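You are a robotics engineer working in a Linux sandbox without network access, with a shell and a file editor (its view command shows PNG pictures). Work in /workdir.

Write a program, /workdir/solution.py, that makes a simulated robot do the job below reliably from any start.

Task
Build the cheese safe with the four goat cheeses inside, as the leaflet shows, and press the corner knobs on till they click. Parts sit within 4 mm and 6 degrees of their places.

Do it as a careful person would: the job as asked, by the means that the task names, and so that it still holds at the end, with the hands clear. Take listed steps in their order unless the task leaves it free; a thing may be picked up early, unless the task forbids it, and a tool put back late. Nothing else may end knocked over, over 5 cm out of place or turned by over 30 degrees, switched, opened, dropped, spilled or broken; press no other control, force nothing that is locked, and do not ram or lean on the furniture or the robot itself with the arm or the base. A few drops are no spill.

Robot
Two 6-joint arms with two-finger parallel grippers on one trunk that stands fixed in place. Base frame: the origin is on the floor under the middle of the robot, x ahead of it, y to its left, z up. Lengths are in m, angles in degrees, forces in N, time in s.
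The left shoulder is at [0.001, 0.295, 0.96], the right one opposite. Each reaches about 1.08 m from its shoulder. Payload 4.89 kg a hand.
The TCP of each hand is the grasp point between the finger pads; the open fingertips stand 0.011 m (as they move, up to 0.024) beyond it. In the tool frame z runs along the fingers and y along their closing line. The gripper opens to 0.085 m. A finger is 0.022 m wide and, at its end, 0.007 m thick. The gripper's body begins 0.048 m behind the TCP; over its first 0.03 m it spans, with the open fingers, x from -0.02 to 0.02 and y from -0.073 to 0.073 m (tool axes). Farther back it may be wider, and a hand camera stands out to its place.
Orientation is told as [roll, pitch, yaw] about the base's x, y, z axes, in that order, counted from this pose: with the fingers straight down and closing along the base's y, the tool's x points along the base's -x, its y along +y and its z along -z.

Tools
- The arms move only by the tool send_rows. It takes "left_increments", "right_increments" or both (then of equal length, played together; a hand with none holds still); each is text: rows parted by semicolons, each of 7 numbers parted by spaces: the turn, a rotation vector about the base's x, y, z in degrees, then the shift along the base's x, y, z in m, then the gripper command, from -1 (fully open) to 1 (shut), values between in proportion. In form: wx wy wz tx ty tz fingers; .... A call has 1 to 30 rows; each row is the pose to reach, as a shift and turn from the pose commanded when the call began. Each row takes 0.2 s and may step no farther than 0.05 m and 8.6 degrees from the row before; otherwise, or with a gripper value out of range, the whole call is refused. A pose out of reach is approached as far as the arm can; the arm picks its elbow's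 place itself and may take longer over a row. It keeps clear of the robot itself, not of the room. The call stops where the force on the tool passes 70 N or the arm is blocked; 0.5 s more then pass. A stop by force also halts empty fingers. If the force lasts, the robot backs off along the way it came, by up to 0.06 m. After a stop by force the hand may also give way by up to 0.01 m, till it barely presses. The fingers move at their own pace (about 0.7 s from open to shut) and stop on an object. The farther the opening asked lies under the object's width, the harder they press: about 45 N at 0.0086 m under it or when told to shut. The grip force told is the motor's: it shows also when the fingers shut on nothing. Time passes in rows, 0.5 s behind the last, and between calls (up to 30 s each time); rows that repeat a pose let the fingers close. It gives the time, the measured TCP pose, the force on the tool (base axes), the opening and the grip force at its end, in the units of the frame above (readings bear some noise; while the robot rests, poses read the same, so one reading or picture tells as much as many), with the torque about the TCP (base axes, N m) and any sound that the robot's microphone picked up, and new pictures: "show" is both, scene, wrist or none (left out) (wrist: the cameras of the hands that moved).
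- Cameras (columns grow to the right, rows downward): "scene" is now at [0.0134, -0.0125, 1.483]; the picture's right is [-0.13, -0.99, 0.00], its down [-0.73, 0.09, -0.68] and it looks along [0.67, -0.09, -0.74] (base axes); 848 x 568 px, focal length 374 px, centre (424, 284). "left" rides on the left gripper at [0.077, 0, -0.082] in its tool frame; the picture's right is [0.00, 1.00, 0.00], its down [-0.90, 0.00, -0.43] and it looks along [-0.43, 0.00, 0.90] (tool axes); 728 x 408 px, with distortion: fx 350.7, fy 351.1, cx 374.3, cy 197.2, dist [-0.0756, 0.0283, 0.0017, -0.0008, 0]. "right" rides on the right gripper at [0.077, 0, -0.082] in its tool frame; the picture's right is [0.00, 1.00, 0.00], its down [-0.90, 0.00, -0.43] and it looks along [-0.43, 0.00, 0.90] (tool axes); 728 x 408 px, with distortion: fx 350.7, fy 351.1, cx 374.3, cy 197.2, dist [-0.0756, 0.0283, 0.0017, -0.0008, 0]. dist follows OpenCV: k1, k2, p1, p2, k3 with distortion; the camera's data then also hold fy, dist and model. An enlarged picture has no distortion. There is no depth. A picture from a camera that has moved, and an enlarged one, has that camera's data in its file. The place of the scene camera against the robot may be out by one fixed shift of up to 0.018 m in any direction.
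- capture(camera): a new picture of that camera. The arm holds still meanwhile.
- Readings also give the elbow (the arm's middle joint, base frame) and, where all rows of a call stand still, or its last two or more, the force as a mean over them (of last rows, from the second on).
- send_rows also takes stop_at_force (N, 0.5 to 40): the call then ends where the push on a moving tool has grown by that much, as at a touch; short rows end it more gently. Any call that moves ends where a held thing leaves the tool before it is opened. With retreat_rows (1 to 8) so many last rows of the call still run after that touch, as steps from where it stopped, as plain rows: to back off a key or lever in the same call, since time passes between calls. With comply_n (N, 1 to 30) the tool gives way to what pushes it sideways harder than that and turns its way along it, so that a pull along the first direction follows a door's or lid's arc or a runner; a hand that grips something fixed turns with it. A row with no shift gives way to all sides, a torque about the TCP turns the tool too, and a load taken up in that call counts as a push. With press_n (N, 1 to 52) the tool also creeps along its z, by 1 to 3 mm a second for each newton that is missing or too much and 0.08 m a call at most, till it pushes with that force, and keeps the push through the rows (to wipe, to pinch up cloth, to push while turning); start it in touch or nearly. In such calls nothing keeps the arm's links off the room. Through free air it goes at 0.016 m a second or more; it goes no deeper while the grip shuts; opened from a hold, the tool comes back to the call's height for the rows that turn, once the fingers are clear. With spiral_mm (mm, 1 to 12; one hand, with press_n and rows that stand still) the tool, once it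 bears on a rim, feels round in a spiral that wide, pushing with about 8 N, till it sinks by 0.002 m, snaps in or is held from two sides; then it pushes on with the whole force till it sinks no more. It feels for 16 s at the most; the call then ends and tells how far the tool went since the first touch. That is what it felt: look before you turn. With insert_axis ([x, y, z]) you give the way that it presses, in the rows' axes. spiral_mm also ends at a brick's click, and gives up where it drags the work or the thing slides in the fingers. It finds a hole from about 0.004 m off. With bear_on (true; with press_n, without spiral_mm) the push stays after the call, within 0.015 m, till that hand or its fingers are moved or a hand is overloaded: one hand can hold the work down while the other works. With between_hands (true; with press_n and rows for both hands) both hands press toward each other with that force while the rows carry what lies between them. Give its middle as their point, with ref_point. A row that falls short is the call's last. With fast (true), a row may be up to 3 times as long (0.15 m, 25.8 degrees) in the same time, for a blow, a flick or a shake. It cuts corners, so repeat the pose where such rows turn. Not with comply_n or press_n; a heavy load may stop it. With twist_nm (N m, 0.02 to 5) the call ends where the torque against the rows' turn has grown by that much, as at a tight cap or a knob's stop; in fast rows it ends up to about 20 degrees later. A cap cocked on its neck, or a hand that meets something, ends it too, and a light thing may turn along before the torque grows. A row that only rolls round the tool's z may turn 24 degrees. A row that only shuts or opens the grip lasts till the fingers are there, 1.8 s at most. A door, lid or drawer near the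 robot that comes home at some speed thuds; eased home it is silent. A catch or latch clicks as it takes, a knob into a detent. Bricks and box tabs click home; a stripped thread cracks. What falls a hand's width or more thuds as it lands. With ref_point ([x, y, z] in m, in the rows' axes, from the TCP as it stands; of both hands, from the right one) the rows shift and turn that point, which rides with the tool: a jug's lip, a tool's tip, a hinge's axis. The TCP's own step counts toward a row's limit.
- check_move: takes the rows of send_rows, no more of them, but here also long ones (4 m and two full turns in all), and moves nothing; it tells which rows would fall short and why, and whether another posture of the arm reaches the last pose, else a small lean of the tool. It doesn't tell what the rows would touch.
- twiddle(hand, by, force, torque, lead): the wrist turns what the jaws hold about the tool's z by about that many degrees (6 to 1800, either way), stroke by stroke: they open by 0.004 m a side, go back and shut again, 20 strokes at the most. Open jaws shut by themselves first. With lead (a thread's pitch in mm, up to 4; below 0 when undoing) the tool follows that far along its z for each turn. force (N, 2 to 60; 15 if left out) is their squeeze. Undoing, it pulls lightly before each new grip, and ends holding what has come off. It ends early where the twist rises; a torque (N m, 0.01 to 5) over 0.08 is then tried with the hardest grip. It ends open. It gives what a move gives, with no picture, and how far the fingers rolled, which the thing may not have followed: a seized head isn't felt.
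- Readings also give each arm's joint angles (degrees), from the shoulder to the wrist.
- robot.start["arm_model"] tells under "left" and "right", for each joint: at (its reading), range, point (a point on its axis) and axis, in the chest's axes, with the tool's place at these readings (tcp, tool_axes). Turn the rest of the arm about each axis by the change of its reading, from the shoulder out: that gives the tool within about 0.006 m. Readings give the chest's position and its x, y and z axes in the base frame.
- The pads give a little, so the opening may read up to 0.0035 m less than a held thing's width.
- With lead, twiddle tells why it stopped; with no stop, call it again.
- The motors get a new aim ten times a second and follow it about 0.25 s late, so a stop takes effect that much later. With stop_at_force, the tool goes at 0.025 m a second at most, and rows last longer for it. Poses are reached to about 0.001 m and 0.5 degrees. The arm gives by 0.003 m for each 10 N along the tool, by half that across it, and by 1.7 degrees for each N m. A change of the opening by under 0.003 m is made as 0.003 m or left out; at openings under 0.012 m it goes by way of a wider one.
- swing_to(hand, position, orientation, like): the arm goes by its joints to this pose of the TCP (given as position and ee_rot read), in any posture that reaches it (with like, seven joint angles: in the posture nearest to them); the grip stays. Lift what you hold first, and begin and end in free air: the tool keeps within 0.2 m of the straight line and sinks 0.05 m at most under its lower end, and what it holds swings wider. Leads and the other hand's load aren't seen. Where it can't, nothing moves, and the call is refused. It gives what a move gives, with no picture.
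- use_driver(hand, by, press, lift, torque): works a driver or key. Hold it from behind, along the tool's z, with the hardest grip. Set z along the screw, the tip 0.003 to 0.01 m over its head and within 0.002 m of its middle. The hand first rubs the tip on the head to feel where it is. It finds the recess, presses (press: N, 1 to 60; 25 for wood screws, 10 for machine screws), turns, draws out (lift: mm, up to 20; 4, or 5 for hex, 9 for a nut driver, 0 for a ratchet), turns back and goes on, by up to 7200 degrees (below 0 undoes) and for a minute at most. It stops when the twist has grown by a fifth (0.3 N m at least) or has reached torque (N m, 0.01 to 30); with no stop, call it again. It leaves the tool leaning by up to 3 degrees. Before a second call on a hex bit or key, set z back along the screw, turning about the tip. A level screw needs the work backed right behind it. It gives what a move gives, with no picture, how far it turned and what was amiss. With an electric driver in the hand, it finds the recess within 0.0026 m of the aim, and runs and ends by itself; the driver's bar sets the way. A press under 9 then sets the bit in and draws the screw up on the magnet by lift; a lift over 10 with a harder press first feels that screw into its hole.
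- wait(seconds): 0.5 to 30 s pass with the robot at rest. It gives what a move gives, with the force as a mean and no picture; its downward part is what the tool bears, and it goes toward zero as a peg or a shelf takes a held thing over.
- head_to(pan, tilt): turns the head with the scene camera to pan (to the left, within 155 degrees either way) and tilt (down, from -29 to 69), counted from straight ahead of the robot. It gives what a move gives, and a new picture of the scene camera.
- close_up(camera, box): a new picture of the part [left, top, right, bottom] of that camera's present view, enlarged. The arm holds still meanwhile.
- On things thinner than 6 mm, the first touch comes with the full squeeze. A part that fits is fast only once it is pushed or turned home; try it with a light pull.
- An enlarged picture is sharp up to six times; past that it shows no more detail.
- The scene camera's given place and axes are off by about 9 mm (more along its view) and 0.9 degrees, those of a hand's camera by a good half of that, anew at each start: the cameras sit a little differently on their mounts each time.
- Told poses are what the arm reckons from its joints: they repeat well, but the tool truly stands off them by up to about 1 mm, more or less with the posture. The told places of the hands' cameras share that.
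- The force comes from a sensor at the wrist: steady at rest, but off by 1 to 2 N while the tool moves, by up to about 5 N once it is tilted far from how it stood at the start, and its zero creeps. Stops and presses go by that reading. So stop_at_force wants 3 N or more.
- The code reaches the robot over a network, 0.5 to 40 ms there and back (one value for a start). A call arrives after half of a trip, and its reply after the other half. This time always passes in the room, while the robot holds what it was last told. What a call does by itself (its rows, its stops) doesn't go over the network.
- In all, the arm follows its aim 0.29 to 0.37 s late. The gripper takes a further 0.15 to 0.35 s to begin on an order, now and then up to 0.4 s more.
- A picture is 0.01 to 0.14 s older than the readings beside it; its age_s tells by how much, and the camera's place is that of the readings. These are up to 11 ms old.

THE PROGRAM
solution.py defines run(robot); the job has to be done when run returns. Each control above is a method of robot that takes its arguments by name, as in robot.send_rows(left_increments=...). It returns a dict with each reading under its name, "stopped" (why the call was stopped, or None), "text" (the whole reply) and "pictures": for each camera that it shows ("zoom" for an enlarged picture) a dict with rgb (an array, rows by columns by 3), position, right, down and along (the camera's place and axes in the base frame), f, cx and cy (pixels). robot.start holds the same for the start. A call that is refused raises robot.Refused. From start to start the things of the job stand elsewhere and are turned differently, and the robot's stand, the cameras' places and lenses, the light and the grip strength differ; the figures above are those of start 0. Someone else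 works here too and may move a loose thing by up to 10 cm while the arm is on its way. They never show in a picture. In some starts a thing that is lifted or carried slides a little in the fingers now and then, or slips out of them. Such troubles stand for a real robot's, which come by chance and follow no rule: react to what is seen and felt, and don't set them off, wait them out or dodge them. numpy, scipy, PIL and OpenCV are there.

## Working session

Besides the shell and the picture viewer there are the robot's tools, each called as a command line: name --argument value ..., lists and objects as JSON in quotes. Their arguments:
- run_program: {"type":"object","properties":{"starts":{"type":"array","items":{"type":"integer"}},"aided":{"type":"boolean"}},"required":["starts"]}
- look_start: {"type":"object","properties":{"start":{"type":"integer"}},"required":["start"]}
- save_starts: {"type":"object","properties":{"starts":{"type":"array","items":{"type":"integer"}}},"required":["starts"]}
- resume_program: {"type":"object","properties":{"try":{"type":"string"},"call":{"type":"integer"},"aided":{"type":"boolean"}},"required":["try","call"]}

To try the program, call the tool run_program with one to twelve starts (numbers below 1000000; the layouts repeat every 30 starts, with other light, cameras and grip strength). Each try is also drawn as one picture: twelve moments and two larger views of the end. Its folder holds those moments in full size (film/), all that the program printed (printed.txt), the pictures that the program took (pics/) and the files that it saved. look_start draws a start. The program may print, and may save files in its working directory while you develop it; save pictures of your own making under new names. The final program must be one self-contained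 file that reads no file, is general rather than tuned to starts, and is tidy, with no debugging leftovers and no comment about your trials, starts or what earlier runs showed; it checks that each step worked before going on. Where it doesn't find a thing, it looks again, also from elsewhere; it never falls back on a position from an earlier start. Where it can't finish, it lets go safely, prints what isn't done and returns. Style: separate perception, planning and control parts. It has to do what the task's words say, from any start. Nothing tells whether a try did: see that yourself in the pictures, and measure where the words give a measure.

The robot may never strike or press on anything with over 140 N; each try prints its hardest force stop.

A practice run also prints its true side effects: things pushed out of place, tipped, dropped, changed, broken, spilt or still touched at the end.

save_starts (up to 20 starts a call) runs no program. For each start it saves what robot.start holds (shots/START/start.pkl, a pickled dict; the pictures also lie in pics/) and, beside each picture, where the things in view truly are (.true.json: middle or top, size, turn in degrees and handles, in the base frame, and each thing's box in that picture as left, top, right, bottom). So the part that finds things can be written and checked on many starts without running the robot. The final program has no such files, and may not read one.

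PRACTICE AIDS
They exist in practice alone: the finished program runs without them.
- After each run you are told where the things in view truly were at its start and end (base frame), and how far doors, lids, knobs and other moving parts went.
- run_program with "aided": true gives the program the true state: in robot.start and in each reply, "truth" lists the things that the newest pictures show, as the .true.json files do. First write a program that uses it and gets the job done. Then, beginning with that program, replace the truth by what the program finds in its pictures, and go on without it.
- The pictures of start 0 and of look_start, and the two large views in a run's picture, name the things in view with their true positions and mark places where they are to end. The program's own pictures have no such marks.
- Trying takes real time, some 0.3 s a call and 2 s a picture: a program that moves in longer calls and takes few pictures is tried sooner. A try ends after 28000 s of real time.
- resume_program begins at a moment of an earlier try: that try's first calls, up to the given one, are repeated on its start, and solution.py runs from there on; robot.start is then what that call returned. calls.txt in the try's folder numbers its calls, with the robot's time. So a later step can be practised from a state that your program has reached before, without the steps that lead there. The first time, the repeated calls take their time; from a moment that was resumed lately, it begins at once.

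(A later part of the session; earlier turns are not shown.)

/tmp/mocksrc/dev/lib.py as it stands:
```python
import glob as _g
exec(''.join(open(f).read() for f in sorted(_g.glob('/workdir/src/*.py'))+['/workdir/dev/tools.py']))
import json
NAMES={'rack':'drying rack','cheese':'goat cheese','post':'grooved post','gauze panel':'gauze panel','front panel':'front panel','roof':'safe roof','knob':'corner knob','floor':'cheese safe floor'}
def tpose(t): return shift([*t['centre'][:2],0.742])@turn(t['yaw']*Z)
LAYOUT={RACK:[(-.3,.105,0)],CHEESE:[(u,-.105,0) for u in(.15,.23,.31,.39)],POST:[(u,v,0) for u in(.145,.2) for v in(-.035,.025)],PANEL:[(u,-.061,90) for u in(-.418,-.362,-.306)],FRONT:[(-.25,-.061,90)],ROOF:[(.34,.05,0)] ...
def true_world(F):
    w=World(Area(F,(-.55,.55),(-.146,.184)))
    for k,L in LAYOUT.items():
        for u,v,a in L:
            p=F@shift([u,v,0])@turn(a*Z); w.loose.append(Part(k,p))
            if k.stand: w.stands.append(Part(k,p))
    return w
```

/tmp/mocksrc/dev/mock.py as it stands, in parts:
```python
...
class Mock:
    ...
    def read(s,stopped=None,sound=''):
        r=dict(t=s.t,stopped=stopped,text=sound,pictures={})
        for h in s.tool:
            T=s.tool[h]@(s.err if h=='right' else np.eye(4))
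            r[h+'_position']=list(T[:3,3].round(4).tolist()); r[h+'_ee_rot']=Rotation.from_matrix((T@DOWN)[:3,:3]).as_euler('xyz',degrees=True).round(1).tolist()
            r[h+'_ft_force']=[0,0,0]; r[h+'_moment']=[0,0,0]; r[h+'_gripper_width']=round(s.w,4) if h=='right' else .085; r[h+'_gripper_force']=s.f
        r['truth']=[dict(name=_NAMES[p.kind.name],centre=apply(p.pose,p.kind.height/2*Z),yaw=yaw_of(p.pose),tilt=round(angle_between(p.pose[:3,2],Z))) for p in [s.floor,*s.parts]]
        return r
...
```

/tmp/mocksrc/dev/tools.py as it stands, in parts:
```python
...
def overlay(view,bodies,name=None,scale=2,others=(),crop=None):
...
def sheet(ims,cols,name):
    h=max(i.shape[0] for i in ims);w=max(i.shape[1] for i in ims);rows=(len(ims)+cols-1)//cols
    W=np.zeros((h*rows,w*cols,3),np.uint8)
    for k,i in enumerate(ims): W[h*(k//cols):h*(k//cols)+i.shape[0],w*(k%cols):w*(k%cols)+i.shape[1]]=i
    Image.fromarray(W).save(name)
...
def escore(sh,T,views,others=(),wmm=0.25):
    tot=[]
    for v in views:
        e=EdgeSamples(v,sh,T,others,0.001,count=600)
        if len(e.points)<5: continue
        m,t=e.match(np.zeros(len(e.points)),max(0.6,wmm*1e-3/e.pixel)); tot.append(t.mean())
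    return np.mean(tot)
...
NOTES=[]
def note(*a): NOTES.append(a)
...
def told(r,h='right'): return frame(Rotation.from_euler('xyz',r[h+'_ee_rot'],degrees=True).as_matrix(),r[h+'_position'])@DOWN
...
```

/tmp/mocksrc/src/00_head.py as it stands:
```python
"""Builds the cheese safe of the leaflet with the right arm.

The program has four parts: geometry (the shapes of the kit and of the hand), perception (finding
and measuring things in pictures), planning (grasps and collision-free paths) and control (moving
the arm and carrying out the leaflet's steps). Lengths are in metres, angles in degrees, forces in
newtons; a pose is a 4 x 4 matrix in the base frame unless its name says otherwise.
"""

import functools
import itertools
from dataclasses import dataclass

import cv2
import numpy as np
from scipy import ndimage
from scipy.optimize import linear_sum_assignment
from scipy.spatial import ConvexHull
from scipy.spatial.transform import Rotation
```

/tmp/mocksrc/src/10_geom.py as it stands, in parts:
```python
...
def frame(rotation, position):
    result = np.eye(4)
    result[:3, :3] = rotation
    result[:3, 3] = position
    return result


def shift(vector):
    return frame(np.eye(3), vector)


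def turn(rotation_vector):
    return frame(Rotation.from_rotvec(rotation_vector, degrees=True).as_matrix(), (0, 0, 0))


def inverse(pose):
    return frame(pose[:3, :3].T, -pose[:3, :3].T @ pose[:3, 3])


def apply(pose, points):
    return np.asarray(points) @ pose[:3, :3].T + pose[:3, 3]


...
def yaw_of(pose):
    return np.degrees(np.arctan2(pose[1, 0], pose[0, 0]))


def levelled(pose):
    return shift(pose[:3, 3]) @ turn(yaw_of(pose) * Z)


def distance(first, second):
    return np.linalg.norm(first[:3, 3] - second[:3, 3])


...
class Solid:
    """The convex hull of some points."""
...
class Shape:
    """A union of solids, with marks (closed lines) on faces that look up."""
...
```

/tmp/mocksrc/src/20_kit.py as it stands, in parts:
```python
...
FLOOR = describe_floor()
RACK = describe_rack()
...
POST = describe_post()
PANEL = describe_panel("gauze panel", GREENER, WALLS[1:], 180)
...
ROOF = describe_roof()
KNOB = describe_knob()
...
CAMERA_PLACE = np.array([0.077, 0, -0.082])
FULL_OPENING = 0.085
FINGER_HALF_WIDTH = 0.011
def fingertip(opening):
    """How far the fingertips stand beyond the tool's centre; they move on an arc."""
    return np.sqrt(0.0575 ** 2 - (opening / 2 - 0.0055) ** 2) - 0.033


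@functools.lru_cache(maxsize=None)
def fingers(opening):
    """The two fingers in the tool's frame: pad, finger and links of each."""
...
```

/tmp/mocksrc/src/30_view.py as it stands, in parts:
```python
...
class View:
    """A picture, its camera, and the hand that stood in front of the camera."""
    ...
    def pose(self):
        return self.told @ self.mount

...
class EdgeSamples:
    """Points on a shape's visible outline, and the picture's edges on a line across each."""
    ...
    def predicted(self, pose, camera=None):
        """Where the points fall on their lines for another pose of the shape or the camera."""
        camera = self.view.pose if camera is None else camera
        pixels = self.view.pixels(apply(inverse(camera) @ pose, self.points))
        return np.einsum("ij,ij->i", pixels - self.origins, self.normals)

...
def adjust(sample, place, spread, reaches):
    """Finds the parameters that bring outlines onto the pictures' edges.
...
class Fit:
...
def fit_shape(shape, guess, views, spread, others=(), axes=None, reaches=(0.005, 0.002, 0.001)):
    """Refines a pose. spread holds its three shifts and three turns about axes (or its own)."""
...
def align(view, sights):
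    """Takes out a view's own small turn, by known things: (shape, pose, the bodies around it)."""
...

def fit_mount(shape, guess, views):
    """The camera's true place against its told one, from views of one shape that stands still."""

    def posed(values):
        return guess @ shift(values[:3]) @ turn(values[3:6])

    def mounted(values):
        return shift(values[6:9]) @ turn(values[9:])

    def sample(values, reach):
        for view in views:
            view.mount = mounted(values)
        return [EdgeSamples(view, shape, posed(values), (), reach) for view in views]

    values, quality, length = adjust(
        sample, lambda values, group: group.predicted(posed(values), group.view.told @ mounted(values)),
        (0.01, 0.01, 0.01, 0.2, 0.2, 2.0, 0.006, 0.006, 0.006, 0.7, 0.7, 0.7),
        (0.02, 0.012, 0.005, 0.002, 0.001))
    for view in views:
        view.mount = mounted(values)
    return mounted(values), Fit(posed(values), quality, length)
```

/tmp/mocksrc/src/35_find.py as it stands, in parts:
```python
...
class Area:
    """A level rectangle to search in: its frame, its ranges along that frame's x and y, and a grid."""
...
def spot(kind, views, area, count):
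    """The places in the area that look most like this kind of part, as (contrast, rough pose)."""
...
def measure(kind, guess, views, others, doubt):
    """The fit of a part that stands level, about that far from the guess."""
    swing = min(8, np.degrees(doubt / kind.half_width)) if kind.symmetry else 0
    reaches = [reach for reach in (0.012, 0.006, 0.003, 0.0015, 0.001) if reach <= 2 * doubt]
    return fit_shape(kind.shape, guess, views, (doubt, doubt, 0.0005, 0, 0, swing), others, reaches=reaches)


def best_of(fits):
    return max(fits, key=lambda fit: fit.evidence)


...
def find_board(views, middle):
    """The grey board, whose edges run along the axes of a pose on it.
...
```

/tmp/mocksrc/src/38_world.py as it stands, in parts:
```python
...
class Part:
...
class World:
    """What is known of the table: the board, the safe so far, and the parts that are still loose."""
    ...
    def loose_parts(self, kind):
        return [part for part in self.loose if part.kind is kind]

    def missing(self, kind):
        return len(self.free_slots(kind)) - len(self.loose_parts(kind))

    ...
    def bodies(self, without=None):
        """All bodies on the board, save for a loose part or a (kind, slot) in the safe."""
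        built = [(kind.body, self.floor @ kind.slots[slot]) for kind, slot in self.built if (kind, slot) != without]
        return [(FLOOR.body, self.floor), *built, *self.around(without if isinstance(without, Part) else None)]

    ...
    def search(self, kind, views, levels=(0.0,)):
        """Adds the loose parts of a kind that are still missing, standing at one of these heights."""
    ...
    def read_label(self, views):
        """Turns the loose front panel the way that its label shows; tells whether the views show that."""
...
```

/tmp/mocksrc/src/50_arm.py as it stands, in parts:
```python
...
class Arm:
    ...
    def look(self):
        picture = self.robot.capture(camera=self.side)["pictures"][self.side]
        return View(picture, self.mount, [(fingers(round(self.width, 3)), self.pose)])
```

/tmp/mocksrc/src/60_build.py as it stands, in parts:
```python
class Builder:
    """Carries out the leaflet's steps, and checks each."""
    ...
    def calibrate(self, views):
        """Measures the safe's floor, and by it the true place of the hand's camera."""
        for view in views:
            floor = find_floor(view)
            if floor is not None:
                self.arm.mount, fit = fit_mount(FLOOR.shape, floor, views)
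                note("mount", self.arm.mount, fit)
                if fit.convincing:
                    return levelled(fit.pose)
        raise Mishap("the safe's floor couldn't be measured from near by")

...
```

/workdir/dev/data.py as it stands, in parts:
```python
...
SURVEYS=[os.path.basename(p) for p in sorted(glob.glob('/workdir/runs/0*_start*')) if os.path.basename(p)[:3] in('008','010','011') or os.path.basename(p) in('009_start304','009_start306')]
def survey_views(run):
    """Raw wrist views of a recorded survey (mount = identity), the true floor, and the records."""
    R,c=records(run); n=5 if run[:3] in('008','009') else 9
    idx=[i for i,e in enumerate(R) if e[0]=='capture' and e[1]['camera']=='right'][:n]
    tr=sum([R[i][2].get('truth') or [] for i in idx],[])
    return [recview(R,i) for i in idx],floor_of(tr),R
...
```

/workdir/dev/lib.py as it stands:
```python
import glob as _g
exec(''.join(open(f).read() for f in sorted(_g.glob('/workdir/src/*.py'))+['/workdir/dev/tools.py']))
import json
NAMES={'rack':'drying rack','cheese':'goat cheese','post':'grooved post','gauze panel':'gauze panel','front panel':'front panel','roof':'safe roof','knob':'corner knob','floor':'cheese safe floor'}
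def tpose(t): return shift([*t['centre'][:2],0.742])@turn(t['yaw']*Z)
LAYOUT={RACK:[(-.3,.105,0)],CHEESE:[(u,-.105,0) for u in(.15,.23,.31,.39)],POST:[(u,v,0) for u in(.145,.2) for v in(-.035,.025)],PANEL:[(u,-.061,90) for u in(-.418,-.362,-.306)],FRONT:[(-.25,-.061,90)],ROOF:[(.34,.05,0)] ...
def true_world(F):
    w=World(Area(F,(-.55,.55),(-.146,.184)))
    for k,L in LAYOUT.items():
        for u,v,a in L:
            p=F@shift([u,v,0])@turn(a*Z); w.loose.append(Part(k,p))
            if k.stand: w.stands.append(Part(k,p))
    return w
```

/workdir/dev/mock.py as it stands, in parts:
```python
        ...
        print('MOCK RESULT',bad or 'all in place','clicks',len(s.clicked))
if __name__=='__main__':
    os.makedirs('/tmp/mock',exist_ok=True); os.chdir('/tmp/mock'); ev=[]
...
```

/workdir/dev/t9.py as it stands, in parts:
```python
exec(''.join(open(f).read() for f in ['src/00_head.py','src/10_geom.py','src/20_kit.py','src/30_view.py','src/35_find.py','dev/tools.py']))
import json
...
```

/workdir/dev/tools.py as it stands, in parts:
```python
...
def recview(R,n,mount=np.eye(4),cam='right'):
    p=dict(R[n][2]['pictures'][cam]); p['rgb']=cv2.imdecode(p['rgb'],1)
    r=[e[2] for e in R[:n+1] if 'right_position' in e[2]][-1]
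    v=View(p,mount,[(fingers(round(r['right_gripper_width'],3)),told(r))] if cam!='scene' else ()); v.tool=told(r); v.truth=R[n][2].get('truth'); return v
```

```bash
cd /workdir; cat > dev/c1.py <<'EOF'
exec(open('/workdir/dev/data.py').read())
NOM=frame(Rotation.from_matrix(np.array([[0,1,0],[-0.9027,0,-0.4302],[-0.4302,0,0.9027]]).T).as_matrix(),CAMERA_PLACE)
for run in SURVEYS:
    out=[]
    for mode in (0,1):
        vs,F,R=survey_views(run); vs=vs[:5]
        if mode==1:
            for v in vs: v.told=frame(v.told[:3,:3],v.tool[:3,3]+v.told[:3,:3]@NOM[:3,:3].T@CAMERA_PLACE)
        M,fit=fit_mount(FLOOR.shape,F,vs)
        es=escore(FLOOR.shape,fit.pose,vs,wmm=0.5)
        out.append('q %.3f es %.3f err %s M %s'%(fit.quality,es,(1000*(fit.pose-F)[:3,3]).round(1),(1000*M[:3,3]).round(1)))
    print(run,*out,sep=' | ')
EOF
python dev/c1.py
```

```text
008_start201 | q 0.893 es 0.582 err [-0.2 -0.7  2.3] M [0.5 2.8 1.3] | q 0.894 es 0.588 err [-0.2  0.3  1.6] M [0.3 2.6 2.5]
008_start202 | q 0.939 es 0.665 err [-2.  -0.7  0.8] M [ 2.5  6.4 13.5] | q 0.939 es 0.670 err [-0.8 -0.4  0.5] M [ 1.9  5.8 14.4]
008_start203 | q 0.829 es 0.500 err [-2.3 -0.7  1.1] M [ 0.2  5.2 -4.8] | q 0.902 es 0.550 err [-1.1 -1.1  1.4] M [-0.1  5.1 -4.4]
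009_start304 | q 0.878 es 0.660 err [ 0.3  0.9 -4.2] M [-0.1 -6.5 -1.9] | q 0.880 es 0.659 err [-0.5  0.4 -2.4] M [ 0.7 -6.2 -3. ]
009_start306 | q 0.878 es 0.698 err [-1.2 -0.4 -1.1] M [-2.7  0.1 -9.3] | q 0.882 es 0.696 err [-1.   0.8  1.6] M [ -2.9   1.8 -11.1]
010_start305 | q 0.895 es 0.614 err [-0.1 -0.6 -3.8] M [ 0.8 -2.3  0.7] | q 0.888 es 0.614 err [-0.1  0.2 -2. ] M [ 1.5 -2.3 -0.4]
010_start307 | q 0.886 es 0.668 err [-0.   1.3 -4. ] M [ 1.  -6.1 -4. ] | q 0.887 es 0.670 err [ 0.5  0.4 -2.4] M [ 0.9 -4.8 -4.9]
010_start308 | q 0.906 es 0.695 err [ 0.3  0.6 -3.9] M [-0.1  1.3  4.3] | q 0.908 es 0.695 err [ 0.3 -0.5 -3.7] M [-0.6  0.9  4.6]
011_start310 | q 0.897 es 0.709 err [-1.3 -0.7  1.2] M [-2.6  4.6  4.6] | q 0.893 es 0.713 err [-0.4 -0.6  1.9] M [-2.8  4.7  4.8]
011_start311 | q 0.906 es 0.595 err [-1.7  1.1  1. ] M [-5.9 -0.8 14.7] | q 0.901 es 0.581 err [-1.   0.2  0.3] M [-6.8 -1.3 15.8]
011_start312 | q 0.922 es 0.651 err [-1.5 -0.5  5.1] M [-0.4  3.1 -6.2] | q 0.917 es 0.678 err [-1.5  0.6  6.7] M [ 0.3  3.1 -7. ]
011_start313 | q 0.864 es 0.620 err [-0.6  0.3 -2.8] M [ 1.5 -1.2 -4.1] | q 0.865 es 0.622 err [ 0.2  0.1 -1.4] M [ 1.7 -1.3 -4.3]
011_start314 | q 0.881 es 0.661 err [ 1.2 -0.  -1.9] M [-7.5 -3.6 -5.9] | q 0.881 es 0.659 err [ 0.  -0.5 -2.8] M [-8.2 -4.4 -4.7]
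011_start315 | q 0.897 es 0.664 err [-0.5 -1.9 -1.1] M [ 2.8 -3.9 -7.4] | q 0.895 es 0.665 err [ 0.  -1.1 -0.8] M [ 2.5 -3.9 -7.1]
011_start316 | q 0.886 es 0.699 err [ 0.4 -0.7 -1.6] M [ 1.4 -3.5  7.5] | q 0.878 es 0.696 err [0.9 0.5 0.3] M [ 1.6 -3.4  6.6]
011_start317 | q 0.936 es 0.694 err [-1.7  0.8  7. ] M [ 0.8  8.  -3.9] | q 0.933 es 0.701 err [-1.   1.2  6.2] M [ 1.2  7.4 -2.6]
011_start318 | q 0.886 es 0.666 err [-1.1  0.2  0.8] M [-2.2  2.3 -1.6] | q 0.888 es 0.670 err [-0.1 -0.7  0.6] M [-2.1  2.  -0.8]
011_start319 | q 0.902 es 0.714 err [-0.4 -0.7  0.5] M [-2.9  3.7 11.5] | q 0.891 es 0.714 err [-1.3 -0.1  0.2] M [-2.4  3.7 12.5]
011_start320 | q 0.904 es 0.603 err [ 1.8  0.1 -2.1] M [-2.4  4.3 -1.9] | q 0.903 es 0.603 err [ 0.9 -0.4 -2.1] M [-2.5  3.9 -1.5]
011_start321 | q 0.885 es 0.582 err [ 0.4 -0.5 -2.5] M [ 1.3  3.6 -4.1] | q 0.888 es 0.581 err [ 0.6 -0.4 -4.6] M [ 1.2  2.7 -1.7]
```

```bash
cd /workdir; cat > dev/c2.py <<'EOF'
exec(open('/workdir/dev/data.py').read())
for n in range(0,30,3):
    st=pickle.load(open(f'/workdir/shots/{n}/start.pkl','rb')); N=inverse(told(st))@View(st['pictures']['right']).told
    print(n,(1000*N[:3,3]).round(1),Rotation.from_matrix(N[:3,:3]).as_rotvec(degrees=True).round(2),st['pictures']['right']['f'],st['pictures']['right']['rgb'].shape)
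EOF
python dev/c2.py; timeout 500 python dev/b5.py
```

```text
0 [ 78.2   0.3 -81.3] [-19.92 -19.98  88.45] 350.7 (408, 728, 3)
3 [ 77.1   1.  -81.5] [-20.08 -19.91  88.32] 350.7 (408, 728, 3)
6 [ 77.   -0.7 -81.4] [-19.95 -20.12  88.39] 350.7 (408, 728, 3)
9 [ 75.9   0.4 -81.5] [-19.96 -19.99  88.3 ] 350.7 (408, 728, 3)
12 [ 77.9  -0.3 -81.2] [-19.99 -20.04  88.31] 350.7 (408, 728, 3)
15 [ 76.1   0.3 -81.5] [-19.94 -19.97  88.45] 350.7 (408, 728, 3)
18 [ 76.1   0.3 -81.3] [-19.93 -20.13  88.37] 350.7 (408, 728, 3)
21 [ 77.1   0.  -80. ] [-19.93 -19.97  88.32] 350.7 (408, 728, 3)
24 [ 76.5  -0.8 -81.2] [-19.79 -20.03  88.4 ] 350.7 (408, 728, 3)
27 [ 77.6   0.1 -81.4] [-20.16 -19.95  88.41] 350.7 (408, 728, 3)
{'hw': 0.011, 'inner': 0.0425, 'mid': 0.0438, 'outer': 0.049, 'tip': 0.0107, 'base': -0.0265, 'r': 0.005} [ 0.6939 -0.0008 -0.6648] [0.6272 0.7284 0.5008] 0.5876206831233841
{'hw': 0.011, 'inner': 0.04235, 'mid': 0.04395, 'outer': 0.04885, 'tip': 0.01055, 'base': -0.0265, 'r': 0.00485} [ 0.7756 -0.0036 -0.7397] [0.6541 0.7628 0.4726] 0.5990565749968877
008_start201 [ 1.5  0.  -0.4] 0.45 [ 0.08 -0.   -0.11]
008_start202 [ 1.5  0.9 -0.4] 0.4 [-0.05  0.07 -0.01]
008_start203 [ 0.2  1.  -1.4] 0.4 [ 0.13  0.12 -0.06]
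009_start304 [ 0.3 -0.8 -0.5] 0.7 [-0.07  0.01 -0.07]
009_start306 [ 1.8 -0.2 -0.8] 0.6 [-0.03  0.04  0.07]
010_start305 [ 0.9 -0.2 -0.3] 0.63 [-0.04  0.09 -0.08]
010_start307 [ 1.2  0.8 -0.6] 0.6 [ 0.26 -0.1  -0.29]
010_start308 [-0.2 -0.1 -0.7] 0.57 [-0.1  -0.05 -0.09]
011_start310 [ 1.   0.7 -0.2] 0.59 [-0.01  0.17  0.03]
011_start311 [ 0.7 -0.7 -1. ] 0.58 [ 0.04  0.   -0.13]
011_start312 [ 1.2 -0.9 -2.2] 0.67 [ 0.03  0.13 -0.24]
011_start313 [ 0.6  1.  -0.6] 0.56 [ 0.02  0.02 -0.02]
011_start314 [-0.4 -0.3 -0.5] 0.66 [ 0.07 -0.02 -0.03]
011_start315 [ 1.3  0.2 -0.5] 0.62 [0.01 0.1  0.06]
011_start316 [ 1.6 -0.1 -0.5] 0.55 [-0.14  0.07  0.1 ]
011_start317 [ 1.1  0.8 -0.8] 0.63 [ 0.11 -0.03  0.11]
011_start318 [ 0.2  0.7 -1.6] 0.68 [-0.06  0.09 -0.11]
011_start319 [ 0.5 -1.5 -0.9] 0.76 [0.02 0.03 0.02]
011_start320 [-0.4 -1.4 -0.5] 0.6 [-0.03  0.01 -0.01]
011_start321 [ 1.1 -0.  -0.5] 0.71 [ 0.02 -0.01  0.03]
```

```bash
cd /workdir; python - <<'EOF'
import re
def sub(f,a,b,n=1):
    s=open(f).read(); assert s.count(a)>=1,(f,a); assert n==0 or s.count(a)==n,(f,a,s.count(a)); open(f,'w').write(s.replace(a,b))
open('/workdir/dev/ed.py','w').write('''def sub(f,a,b,n=1):
    f='/workdir/src/'+f if '/' not in f else f
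    s=open(f).read(); assert s.count(a)>=1,(f,a); assert n==0 or s.count(a)==n,(f,a,s.count(a)); open(f,'w').write(s.replace(a,b))
def cut(f,a,b,new):
    """replace from the start of a up to (not including) b"""
    f='/workdir/src/'+f if '/' not in f else f
    s=open(f).read(); assert s.count(a)==1,(f,a,s.count(a)); i=s.index(a); j=s.index(b,i+1) if b else len(s); open(f,'w').write(s[:i]+new+s[j:])
''')
EOF
cp -r src /tmp/src_009
python - <<'EOF'
exec(open('/workdir/dev/ed.py').read())
sub('00_head.py','import functools\n','import copy\nimport functools\n')
sub('20_kit.py','''@functools.lru_cache(maxsize=None)
def fingers(opening):''','''def open_pads():
    """The pads of the open fingers as the hand's camera sees them: rubber and backing, with round ends."""
    tip, radius = fingertip(FULL_OPENING), 0.005
    side = [(FINGER_HALF_WIDTH, tip - 0.0375),
            *((FINGER_HALF_WIDTH - radius * (1 - np.cos(angle)), tip - radius * (1 - np.sin(angle)))
              for angle in np.radians((0, 30, 60, 90)))]
    return Shape([Solid([(a * x, b * (FULL_OPENING / 2 + y), z) for a in (-1, 1) for x, z in side for y in layer])
                  for b in (-1, 1) for layer in ((0, 0.0012), (0.0014, 0.0064))])


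@functools.lru_cache(maxsize=None)
def fingers(opening):''')
cut('30_view.py','def fit_mount(',None,'''def fit_mount(shape, guess, views, doubt):
    """Corrects the views' mount, whose place is off by about doubt, by a shape that stands still."""
    mount = views[0].mount

    def posed(values):
        return guess @ shift(values[:3]) @ turn(values[3:6])

    def mounted(values):
        return mount @ shift(values[6:9]) @ turn(values[9:])

    def sample(values, reach):
        for view in views:
            view.mount = mounted(values)
        return [EdgeSamples(view, shape, posed(values), (), reach) for view in views]

    values, quality, length = adjust(
        sample, lambda values, group: group.predicted(posed(values), group.view.told @ mounted(values)),
        (0.01, 0.01, 0.01, 0.2, 0.2, 2.0, doubt, doubt, doubt, 0.7, 0.7, 0.7), (0.02, 0.012, 0.005, 0.002, 0.001))
    for view in views:
        view.mount = mounted(values)
    return Fit(posed(values), quality, length)


def fit_pads(views):
    """Where the open pads seem to be, in the tool's frame, in views of the hand's camera."""
    views = [copy.copy(view) for view in views]
    for view in views:
        (_, tool), = view.hand
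        view.told, view.hand = inverse(tool) @ view.told, []
    pads = open_pads()
    starts = itertools.product((-0.0015, 0.0015), (-0.001, 0.001), np.arange(-0.009, 0.01, 0.002))
    rough = best_of(fit_shape(pads, shift(start), views[:1], (0.001, 0.001, 0.001, 0, 0, 0), reaches=(0.002, 0.001))
                    for start in starts)
    return fit_shape(pads, rough.pose, views, (0.001, 0.001, 0.001, 0, 0, 0), reaches=(0.001, 0.0005))


def calibrate(shape, guess, views):
    """Sets the true mount of the hand's camera in its views, and fits the shape that they show.

    The shape tells how the camera is turned; the pads tell better where it sits.
    """
    fit = fit_mount(shape, guess, views, 0.006)
    pads = fit_pads(views)
    note("pads", pads.pose[:3, 3], pads.quality)
    if pads.quality < 0.3:
        return fit
    for view in views:
        (_, tool), = view.hand
        view.mount = inverse(view.told) @ tool @ inverse(pads.pose) @ inverse(tool) @ view.pose
    return fit_mount(shape, fit.pose, views, 0.0002)
''')
sub('60_build.py','''                self.arm.mount, fit = fit_mount(FLOOR.shape, floor, views)
''','''                fit = calibrate(FLOOR.shape, floor, views)
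                self.arm.mount = views[0].mount
''')
sub('50_arm.py','''        return View(picture, self.mount, [(fingers(round(self.width, 3)), self.pose)])''',
'''        return View({**picture, "position": apply(self.pose, CAMERA_PLACE)}, self.mount,
                    [(fingers(round(self.width, 3)), self.pose)])''')
sub('/workdir/dev/tools.py',"    v=View(p,mount,","    if cam!='scene': p['position']=apply(told(r),CAMERA_PLACE)\n    v=View(p,mount,")
EOF
cat > dev/c3.py <<'EOF'
exec(open('/workdir/dev/data.py').read())
for run in SURVEYS:
    vs,F,R=survey_views(run); vs=vs[:5]; NOTES.clear(); t0=time.time()
    fit=calibrate(FLOOR.shape,F,vs)
    print(run,'%.1fs'%(time.time()-t0),'pads',(1000*NOTES[0][1]).round(1),'%.2f'%NOTES[0][2],'q %.3f es %.3f err %s M %s'%(fit.quality,escore(FLOOR.shape,fit.pose,vs,wmm=.5),(1000*(fit.pose-F)[:3,3]).round(1),(1000*vs[0].mount[:3,3]).round(1)))
EOF
python dev/c3.py
```

```text
008_start201 0.6s pads [ 0.4  0.9 -2.4] 0.80 q 0.895 es 0.555 err [-0.1  0.3 -0.6] M [-0.3  2.   4.5]
008_start202 0.6s pads [ 0.5  0.2 -1. ] 0.86 q 0.938 es 0.664 err [-0.9 -0.6 -0.6] M [ 2.1  5.9 15.3]
008_start203 0.6s pads [-0.4 -0.1 -2.9] 0.72 q 0.889 es 0.522 err [-1.  -1.6 -1.6] M [-0.1  3.4 -1.8]
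009_start304 0.6s pads [1.1 0.3 2. ] 0.88 q 0.879 es 0.652 err [-0.8  0.6 -0.8] M [ 0.2 -4.4 -4.1]
009_start306 0.6s pads [ 0.4 -0.2 -2.9] 0.82 q 0.880 es 0.683 err [-0.8  0.5 -0.9] M [-2.6  1.2 -8.7]
010_start305 0.6s pads [1.4 1.  1.5] 0.83 q 0.888 es 0.600 err [-0.3  0.4 -1. ] M [ 0.6 -0.4 -1.2]
010_start307 0.6s pads [ 1.5 -0.1  1.8] 0.86 q 0.885 es 0.657 err [ 0.5  0.6 -1.1] M [ 0.9 -2.8 -5.7]
010_start308 0.6s pads [ 1.  -0.7  3.5] 0.88 q 0.909 es 0.679 err [ 0.1 -0.2 -0.5] M [-0.1  3.1  1.9]
011_start310 0.6s pads [ 0.3  0.2 -2. ] 0.88 q 0.896 es 0.709 err [-0.4 -0.8 -0.1] M [-2.7  4.1  6.6]
011_start311 0.6s pads [ 1.4 -2.1 -1.2] 0.85 q 0.882 es 0.530 err [-0.8 -0.1 -1.6] M [-5.  -0.9 17.9]
011_start312 0.6s pads [-1.4 -0.5 -9.7] 0.89 q 0.914 es 0.626 err [-0.9 -0.2 -1.9] M [ 0.6 -2.1  0.3]
011_start313 0.6s pads [1.1 0.  1.5] 0.80 q 0.864 es 0.618 err [ 0.2  0.3 -0.4] M [ 1.5 -0.1 -5. ]
011_start314 0.6s pads [0.4 0.2 2.4] 0.83 q 0.878 es 0.658 err [-0.1 -0.2 -0.7] M [-8.2 -2.9 -6.3]
011_start315 0.6s pads [ 0.7 -0.4 -0.2] 0.84 q 0.901 es 0.659 err [ 0.1 -1.2 -0.9] M [ 2.5 -3.2 -6.9]
011_start316 0.6s pads [ 0.4 -0.1 -0.2] 0.93 q 0.881 es 0.688 err [ 1.2  0.3 -0.5] M [ 1.8 -3.3  7.4]
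011_start317 0.6s pads [ 0.   0.7 -6.7] 0.90 q 0.910 es 0.665 err [-0.5  0.8 -0.8] M [0.8 4.1 3.7]
011_start318 0.6s pads [-0.1  0.1 -3.2] 0.87 q 0.883 es 0.665 err [-0.  -0.9 -1.5] M [-1.9  1.1  1. ]
011_start319 0.6s pads [ 0.   0.  -0.5] 0.92 q 0.889 es 0.713 err [-1.2 -0.1 -0.9] M [-2.6  3.2 13.6]
011_start320 0.6s pads [ 0.7 -0.8  1.3] 0.73 q 0.904 es 0.593 err [ 1.  -0.4 -0.4] M [-1.8  5.1 -2.6]
011_start321 0.6s pads [1.  0.3 4.2] 0.71 q 0.888 es 0.575 err [ 0.3 -0.  -0.9] M [ 0.8  5.4 -4.9]
```

```bash
cd /workdir; python - <<'EOF'
exec(open('/workdir/dev/ed.py').read())
sub('30_view.py','np.arange(-0.009, 0.01, 0.002)','np.arange(-0.013, 0.014, 0.002)')
sub('20_kit.py','tip, radius = fingertip(FULL_OPENING), 0.005','tip, radius = 0.0103, 0.005')
EOF
cat > dev/c4.py <<'EOF'
exec(open('/workdir/dev/data.py').read())
for run in SURVEYS:
    vs,F,R=survey_views(run); vs=vs[:5]; f0=vs[0].focal.copy(); out=[]
    for s in (0.985,0.99,0.995,1,1.005,1.01,1.015):
        for v in vs: v.mount=np.eye(4); v.focal=f0*s
        fit=calibrate(FLOOR.shape,F,vs)
        out.append('%.3f/%4.1f'%(escore(FLOOR.shape,fit.pose,vs,wmm=.5),1000*(fit.pose-F)[2,3]))
    print(run,*out)
EOF
python dev/c4.py
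```

```text
008_start201 0.577/ 3.1 0.585/ 2.1 0.581/ 1.1 0.563/ 0.0 0.538/-1.0 0.510/-2.1 0.488/-3.3
008_start202 0.622/ 3.3 0.650/ 2.2 0.666/ 1.1 0.667/ 0.1 0.651/-1.0 0.622/-2.1 0.590/-3.2
008_start203 0.511/ 2.3 0.527/ 1.2 0.532/ 0.1 0.529/-1.0 0.518/-2.0 0.500/-3.1 0.475/-4.3
009_start304 0.625/ 3.8 0.641/ 2.5 0.650/ 1.2 0.650/-0.1 0.643/-1.3 0.628/-2.6 0.606/-3.9
009_start306 0.673/ 3.8 0.686/ 2.5 0.690/ 1.1 0.686/-0.2 0.675/-1.5 0.656/-2.8 0.632/-4.1
010_start305 0.588/ 3.8 0.599/ 2.4 0.605/ 1.1 0.600/-0.3 0.590/-1.6 0.574/-2.9 0.555/-4.3
010_start307 0.648/ 3.6 0.661/ 2.3 0.665/ 0.9 0.658/-0.4 0.644/-1.7 0.624/-3.0 0.602/-4.3
010_start308 0.637/ 4.2 0.659/ 2.9 0.673/ 1.6 0.677/ 0.3 0.672/-1.0 0.659/-2.3 0.643/-3.7
011_start310 0.680/ 4.3 0.699/ 3.0 0.710/ 1.8 0.712/ 0.6 0.705/-0.7 0.690/-1.9 0.668/-3.2
011_start311 0.534/ 3.3 0.537/ 1.9 0.535/ 0.5 0.529/-0.9 0.520/-2.2 0.514/-3.5 0.511/-4.8
011_start312 0.621/ 3.1 0.633/ 1.7 0.636/ 0.3 0.631/-1.1 0.621/-2.5 0.604/-3.9 0.583/-5.3
011_start313 0.589/ 4.6 0.605/ 3.2 0.615/ 1.7 0.617/ 0.3 0.617/-1.1 0.606/-2.5 0.589/-4.0
011_start314 0.616/ 4.0 0.637/ 2.7 0.650/ 1.3 0.657/-0.0 0.654/-1.4 0.644/-2.7 0.628/-4.0
011_start315 0.639/ 3.9 0.653/ 2.6 0.660/ 1.2 0.659/-0.2 0.649/-1.5 0.636/-2.9 0.613/-4.2
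011_start316 0.655/ 3.9 0.677/ 2.7 0.687/ 1.5 0.688/ 0.3 0.675/-0.9 0.653/-2.1 0.628/-3.4
011_start317 0.675/ 3.8 0.681/ 2.5 0.681/ 1.2 0.671/-0.1 0.653/-1.4 0.630/-2.7 0.604/-4.0
011_start318 0.636/ 3.5 0.654/ 2.1 0.666/ 0.7 0.666/-0.8 0.655/-2.2 0.635/-3.6 0.610/-5.0
011_start319 0.659/ 3.6 0.683/ 2.3 0.702/ 1.1 0.712/-0.2 0.713/-1.5 0.705/-2.7 0.689/-4.0
011_start320 0.559/ 4.4 0.577/ 3.0 0.589/ 1.7 0.592/ 0.3 0.587/-1.0 0.576/-2.4 0.559/-3.7
011_start321 0.543/ 3.6 0.560/ 2.3 0.571/ 1.1 0.574/-0.1 0.569/-1.4 0.558/-2.6 0.541/-3.8
```

```bash
cd /workdir; cat > dev/c5.py <<'EOF'
exec(open('/workdir/dev/data.py').read())
def calibrated(run):
    vs,F,R=survey_views(run)
    fit=calibrate(FLOOR.shape,F,vs[:5])
    for v in vs: v.mount=vs[0].mount
    return vs,levelled(fit.pose)
def report(w,F,V):
    tw=true_world(F); s=''
    for k in Builder.SEARCH_ORDER:
        out=[]
        for p in w.loose_parts(k):
            t=min(tw.loose_parts(k),key=lambda t:distance(t.pose,p.pose)); a=yaw_of(inverse(t.pose)@p.pose); a=(a+k.symmetry/2)%k.symmetry-k.symmetry/2 if k.symmetry else 0
            f=measure(k,p.pose,V,w.bodies(p),0.001)
            bad=distance(t.pose,p.pose)>0.004 or abs(a)>4
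            out.append('%s%.2f'%('!![%.0fmm %.0f]'%(1000*distance(t.pose,p.pose),a) if bad else '',f.quality))
        s+=' %s %s%s'%(k.name[:5],' '.join(out),' MISSING'*w.missing(k))
    return s
if __name__=='__main__':
  for run in SURVEYS[int(sys.argv[1])::int(sys.argv[2])]:
    vs,F=calibrated(run); V=vs[:5]; t0=time.time(); w=World(find_board(V,F))
    for kind in Builder.SEARCH_ORDER:
        if kind in (ROOF,POST): w.align(V)
        w.search(kind,V)
    print(run,'%.1fs'%(time.time()-t0),np.round(w.board.xs,3),np.round(w.board.ys,3),w.read_label(V),report(w,F,V),flush=True)
EOF
export OMP_NUM_THREADS=1 OPENBLAS_NUM_THREADS=1; (python dev/c5.py 0 2 > /tmp/a0.txt & python dev/c5.py 1 2 > /tmp/a1.txt; wait); sort /tmp/a0.txt /tmp/a1.txt
```

```text
008_start201 6.6s [-0.55  0.55] [-0.144  0.184] False  roof 0.90 rack 0.77 chees 0.96 0.93 0.95 0.86 front 0.78 gauze 0.89 0.87 0.85 post 0.84 0.85 0.88 0.83 knob 0.99 1.00 0.93 0.99
008_start202 6.8s [-0.55  0.55] [-0.144  0.184] False  roof 0.88 rack 0.75 chees 0.87 0.94 0.91 0.87 front 0.78 gauze !![12mm 0]0.85 0.87 0.77 post 0.85 0.92 0.83 0.83 knob 1.00 0.96 1.00 0.98
008_start203 6.4s [-0.55  0.55] [-0.144  0.184] False  roof 0.89 rack 0.78 chees 0.95 0.96 0.95 0.95 front 0.76 gauze 0.89 0.86 0.83 post 0.81 0.78 0.79 0.77 knob 0.95 0.99 0.93 1.00
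009_start304 7.8s [-0.55  0.55] [-0.144  0.184] True  roof 0.90 rack 0.85 chees 0.96 0.96 0.98 0.96 front 0.92 gauze 0.84 0.94 0.88 post 0.89 0.89 0.76 !![354mm -76]0.68 knob 0.90 0.92 0.94 0.97
009_start306 5.4s [-0.55  0.55] [-0.144  0.184] True  roof 0.90 rack 0.90 chees 0.85 0.91 0.90 0.92 front 0.92 gauze 0.83 0.80 0.89 post 0.84 0.88 0.85 0.85 knob 0.96 0.98 0.95 0.98
010_start305 6.7s [-0.55  0.55] [-0.144  0.184] True  roof 0.86 rack 0.86 chees 0.86 0.95 0.91 0.89 front 0.80 gauze 0.73 0.79 0.88 post 0.76 0.85 0.83 0.83 knob 0.88 0.80 0.86 0.87
010_start307 6.9s [-0.55  0.55] [-0.144  0.184] True  roof 0.96 rack 0.82 chees 0.93 0.95 0.96 0.95 front 0.89 gauze 0.89 0.86 0.91 post 0.87 0.89 0.86 0.85 knob 0.98 0.98 0.94 0.95
010_start308 6.9s [-0.55  0.55] [-0.144  0.184] True  roof 0.84 rack 0.85 chees 0.84 0.95 0.90 0.92 front 0.85 gauze 0.91 0.83 0.92 post 0.86 0.91 0.89 0.86 knob 1.00 1.00 0.98 0.98
011_start310 6.9s [-0.55  0.55] [-0.144  0.184] True  roof 0.89 rack 0.83 chees 0.91 0.95 0.89 0.90 front 0.91 gauze 0.86 0.90 0.81 post 0.89 0.89 0.89 0.88 knob 1.00 1.00 1.00 0.96
011_start311 10.8s [-0.55  0.55] [-0.144  0.184] False  roof  MISSING rack  MISSING chees 0.88 0.92 MISSING MISSING front  MISSING gauze 0.68 MISSING MISSING post 0.73 0.84 0.78 MISSING knob  MISSING MISSING MISSING MISSING
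011_start312 6.1s [-0.55  0.55] [-0.144  0.184] True  roof 0.92 rack 0.85 chees 0.97 0.88 0.97 0.92 front 0.86 gauze 0.78 0.88 0.80 post 0.87 0.84 0.84 0.86 knob 1.00 1.00 0.97 1.00
011_start313 7.7s [-0.55  0.55] [-0.144  0.184] True  roof 0.80 rack 0.88 chees 0.91 0.90 0.91 0.85 front 0.85 gauze 0.76 0.77 0.87 post 0.84 0.83 0.80 0.82 knob 0.96 0.98 1.00 0.97
011_start314 7.2s [-0.55  0.55] [-0.144  0.184] True  roof 0.87 rack 0.90 chees 0.80 0.89 0.84 0.87 front 0.87 gauze 0.76 0.81 0.90 post 0.74 0.87 0.85 0.82 knob 0.91 0.89 0.97 0.97
011_start315 6.1s [-0.55  0.55] [-0.144  0.184] True  roof 0.88 rack 0.87 chees 0.88 0.93 0.95 0.78 front 0.89 gauze 0.79 0.87 0.82 post 0.90 0.87 0.82 0.85 knob 1.00 1.00 1.00 0.97
011_start316 7.6s [-0.55  0.55] [-0.144  0.184] True  roof 0.90 rack 0.79 chees 0.90 0.94 0.97 0.98 front 0.89 gauze 0.90 0.90 0.96 post 0.81 0.86 0.84 0.79 knob 0.97 0.99 0.91 1.00
011_start317 6.0s [-0.55  0.55] [-0.144  0.184] True  roof 0.89 rack 0.86 chees 0.94 0.91 0.97 0.92 front 0.89 gauze 0.84 0.86 0.76 post 0.85 0.85 0.88 0.82 knob 0.99 1.00 0.95 1.00
011_start318 7.2s [-0.55  0.55] [-0.144  0.184] True  roof 0.91 rack 0.88 chees 0.90 0.88 0.92 0.87 front 0.88 gauze 0.79 0.89 0.84 post 0.86 0.84 0.88 0.83 knob 1.00 1.00 1.00 1.00
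011_start319 6.6s [-0.55  0.55] [-0.144  0.184] True  roof 0.90 rack 0.86 chees 0.83 0.91 0.89 0.96 front 0.91 gauze 0.86 0.83 0.78 post 0.85 0.92 0.82 0.89 knob 1.00 1.00 1.00 1.00
011_start320 7.7s [-0.55  0.55] [-0.144  0.184] True  roof 0.86 rack 0.90 chees 0.86 0.76 0.85 0.90 front 0.78 gauze 0.87 0.81 0.68 post 0.75 0.84 0.78 0.81 knob 1.00 0.93 0.98 0.98
011_start321 6.6s [-0.55  0.55] [-0.144  0.184] True  roof 0.91 rack 0.84 chees 0.91 0.83 0.90 0.87 front 0.87 gauze 0.79 0.80 0.69 post 0.86 0.80 0.77 0.79 knob 1.00 1.00 1.00 0.92
```

```bash
cd /workdir; cat > dev/c6.py <<'EOF'
exec(open('/workdir/dev/c5.py').read().split("if __name__")[0])
run=sys.argv[1]
vs,F=calibrated(run); tw=true_world(F)
sheet([overlay(v,[(FLOOR.shape,F)]+[(p.kind.shape,p.pose) for p in tw.loose],scale=1) for v in vs[:6]],2,'/workdir/view/a.png')
print(find_board(vs[:5],F).pose, F)
EOF
python dev/c6.py 011_start311; head -20 runs/011_start311/log.txt | cut -c1-200
```

```text
[[ 0.7225  0.6914  0.      0.8021]
 [-0.6914  0.7225  0.     -0.259 ]
 [ 0.      0.      1.      0.7411]
 [ 0.      0.      0.      1.    ]] [[ 0.7225  0.6914  0.      0.8021]
 [-0.6914  0.7225  0.     -0.259 ]
 [ 0.      0.      1.      0.7411]
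 [ 0.      0.      0.      1.    ]]
   #1 2.1 send_rows n1  [0.4332, -0.4599, 1.0757] [0.0, 0.0, 0.1] F [0.3, -0.3, 0.1] M [0.05, 0.04, 0.0] w 0.0853 0.1  
   #2 capture
  board [0.01, 0.38]
   #3 5.0 send_rows n8  [0.7348, -0.2685, 1.0488] [-0.2, -9.7, -14.2] F [-0.2, -0.4, 0.3] M [0.05, -0.01, 0.01] w 0.0853 0.0  
   #4 capture
   #5 7.2 send_rows n7  [0.9154, -0.4939, 1.0497] [0.0, -10.0, 15.7] F [-0.3, -0.7, 0.2] M [0.08, -0.02, -0.01] w 0.0853 0.0  
   #6 capture
   #7 9.9 send_rows n10  [0.8948, -0.3958, 1.0486] [-0.1, -0.1, 90.7] F [0.0, -0.7, -0.4] M [0.1, -0.01, -0.02] w 0.0853 0.1  
   #8 capture
   #9 11.9 send_rows n6  [0.7209, -0.2012, 1.0486] [0.0, 0.1, 120.8] F [-0.6, -0.2, 0.1] M [0.04, -0.08, 0.01] w 0.0853 0.0  
   #10 capture
   #11 14.2 send_rows n8  [0.5665, -0.0903, 1.0497] [-0.1, -0.3, 60.9] F [0.5, -0.9, 0.2] M [0.16, 0.06, 0.0] w 0.0853 0.0  
   #12 capture
   #13 16.6 send_rows n8  [0.4969, -0.0639, 1.0497] [0.1, -10.1, 0.9] F [0.5, -0.2, 0.4] M [0.04, 0.08, 0.0] w 0.0853 0.1  
   #14 capture
   #15 18.3 send_rows n5  [0.6486, -0.1626, 1.0496] [-0.1, -9.9, -24.2] F [0.1, -0.5, 0.0] M [0.05, 0.01, 0.01] w 0.0853 0.1  
   #16 capture
   #17 20.5 send_rows n7  [0.8715, -0.3575, 1.0489] [0.2, -9.9, -34.2] F [0.2, 0.0, 0.1] M [0.0, 0.05, 0.01] w 0.0853 0.1  
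   #18 capture
   #19 22.2 send_rows n5  [0.9309, -0.5527, 1.05] [0.1, -20.1, 0.8] F [-0.5, 0.3, 0.4] M [-0.07, -0.02, -0.05] w 0.0853 0.2  
```

View /workdir/view/a.png

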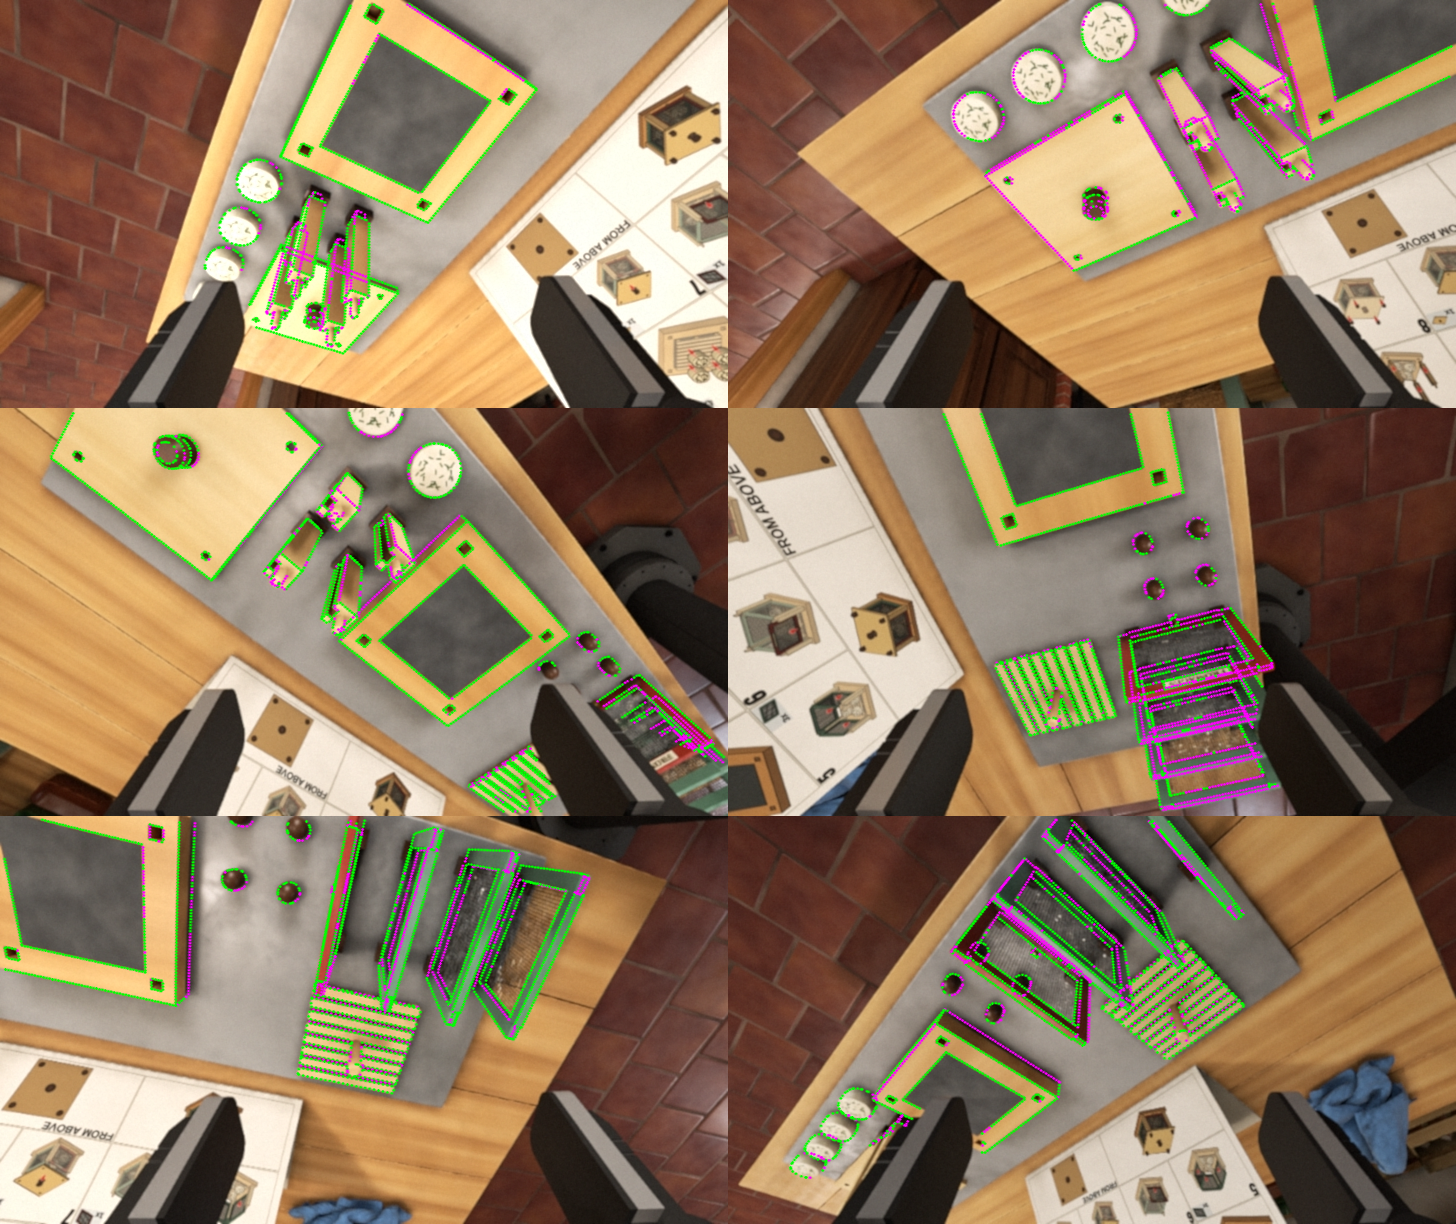

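```bash
cd /workdir; cat > dev/c7.py <<'EOF'
exec(open('/workdir/dev/c5.py').read().split("if __name__")[0])
run=sys.argv[1]
vs,F=calibrated(run); tw=true_world(F); V=vs[:5]; M=V[0].mount
w=World(find_board(V,F))
def show():
    for p in [Part(FLOOR,F)]+[tw.loose_parts(k)[0] for k in (ROOF,RACK,KNOB,PANEL)]:
        oth=[b for b in tw.bodies(p) if b[0] is not p.kind.body or b[1] is not tw.floor]
        f=measure(p.kind,p.pose,V,oth,0.002)
        print(p.kind.name,'%.2f'%f.quality,(1000*(inverse(p.pose)@f.pose)[:3,3]).round(1),[(round(g.quality,2),tuple((1000*(inverse(p.pose)@g.pose)[:2,3]).round(1).tolist())) for g in (measure(p.kind,p.pose,[v],oth,0.002) for v in V) if g.length>30])
show(); w.align(V); print([Rotation.from_matrix((inverse(M)@v.mount)[:3,:3]).as_rotvec(degrees=True).round(2) for v in V]); show()
print([(round(float(c),2),(inverse(F)@g)[:2,3].round(3)) for c,g in spot(ROOF,V,Area(w.board.pose,w.board.xs,(-.18,.24)),5)])
EOF
python dev/c7.py 011_start311
```

```text
floor 0.89 [ 0.2  0.  -0.1] [(np.float64(0.99), (-0.4, 0.3)), (np.float64(0.88), (0.8, -0.2)), (np.float64(0.92), (0.5, 0.0)), (np.float64(1.0), (-0.5, -0.5)), (np.float64(0.85), (0.8, 0.1))]
roof 0.80 [ 1.   0.3 -0.3] [(np.float64(0.95), (-0.4, 0.4)), (np.float64(0.86), (1.7, -0.8)), (np.float64(0.97), (0.6, 0.3))]
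rack 0.84 [0.2 0.3 0.1] [(np.float64(0.85), (0.1, 0.0)), (np.float64(0.93), (-0.7, 0.4)), (np.float64(0.79), (0.6, 0.7))]
knob 0.87 [-0.7 -1.2  0. ] [(np.float64(1.0), (-0.1, -0.9)), (np.float64(1.0), (-1.2, -1.4))]
gauze panel 0.75 [-0.3 -0.4  1.2] [(np.float64(0.89), (0.2, 2.3)), (np.float64(0.76), (-0.3, 0.0))]
[array([-0.01, -0.05, -0.06]), array([ 0.02,  0.11, -0.01]), array([-0.06,  0.05, -0.  ]), array([ 0.07, -0.04, -0.08]), array([-0.02,  0.06,  0.02])]
floor 0.93 [-0.  0. -0.] [(np.float64(0.98), (-0.1, -0.0)), (np.float64(0.87), (0.0, -0.0)), (np.float64(0.92), (-0.1, 0.0)), (np.float64(1.0), (-0.0, -0.1)), (np.float64(0.86), (0.3, 0.2))]
roof 0.87 [ 0.4  0.2 -0. ] [(np.float64(0.96), (0.1, 0.3)), (np.float64(0.86), (1.0, -0.5)), (np.float64(0.97), (0.1, 0.4))]
rack 0.84 [0.1 0.4 0.1] [(np.float64(0.84), (1.0, 0.2)), (np.float64(0.93), (-0.2, 0.4)), (np.float64(0.79), (0.2, 0.7))]
knob 1.00 [-0.5 -1.2  0.1] [(np.float64(1.0), (-0.6, -1.0)), (np.float64(1.0), (-0.6, -1.2))]
gauze panel 0.79 [-0.2  0.3  0.6] [(np.float64(0.91), (0.1, 1.2)), (np.float64(0.75), (-0.3, 0.5))]
[(0.49, array([0.149, 0.009])), (0.4, array([-0.298, -0.102])), (0.39, array([-0.376, -0.063])), (0.39, array([-0.214,  0.174])), (0.38, array([0.083, 0.168]))]
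```

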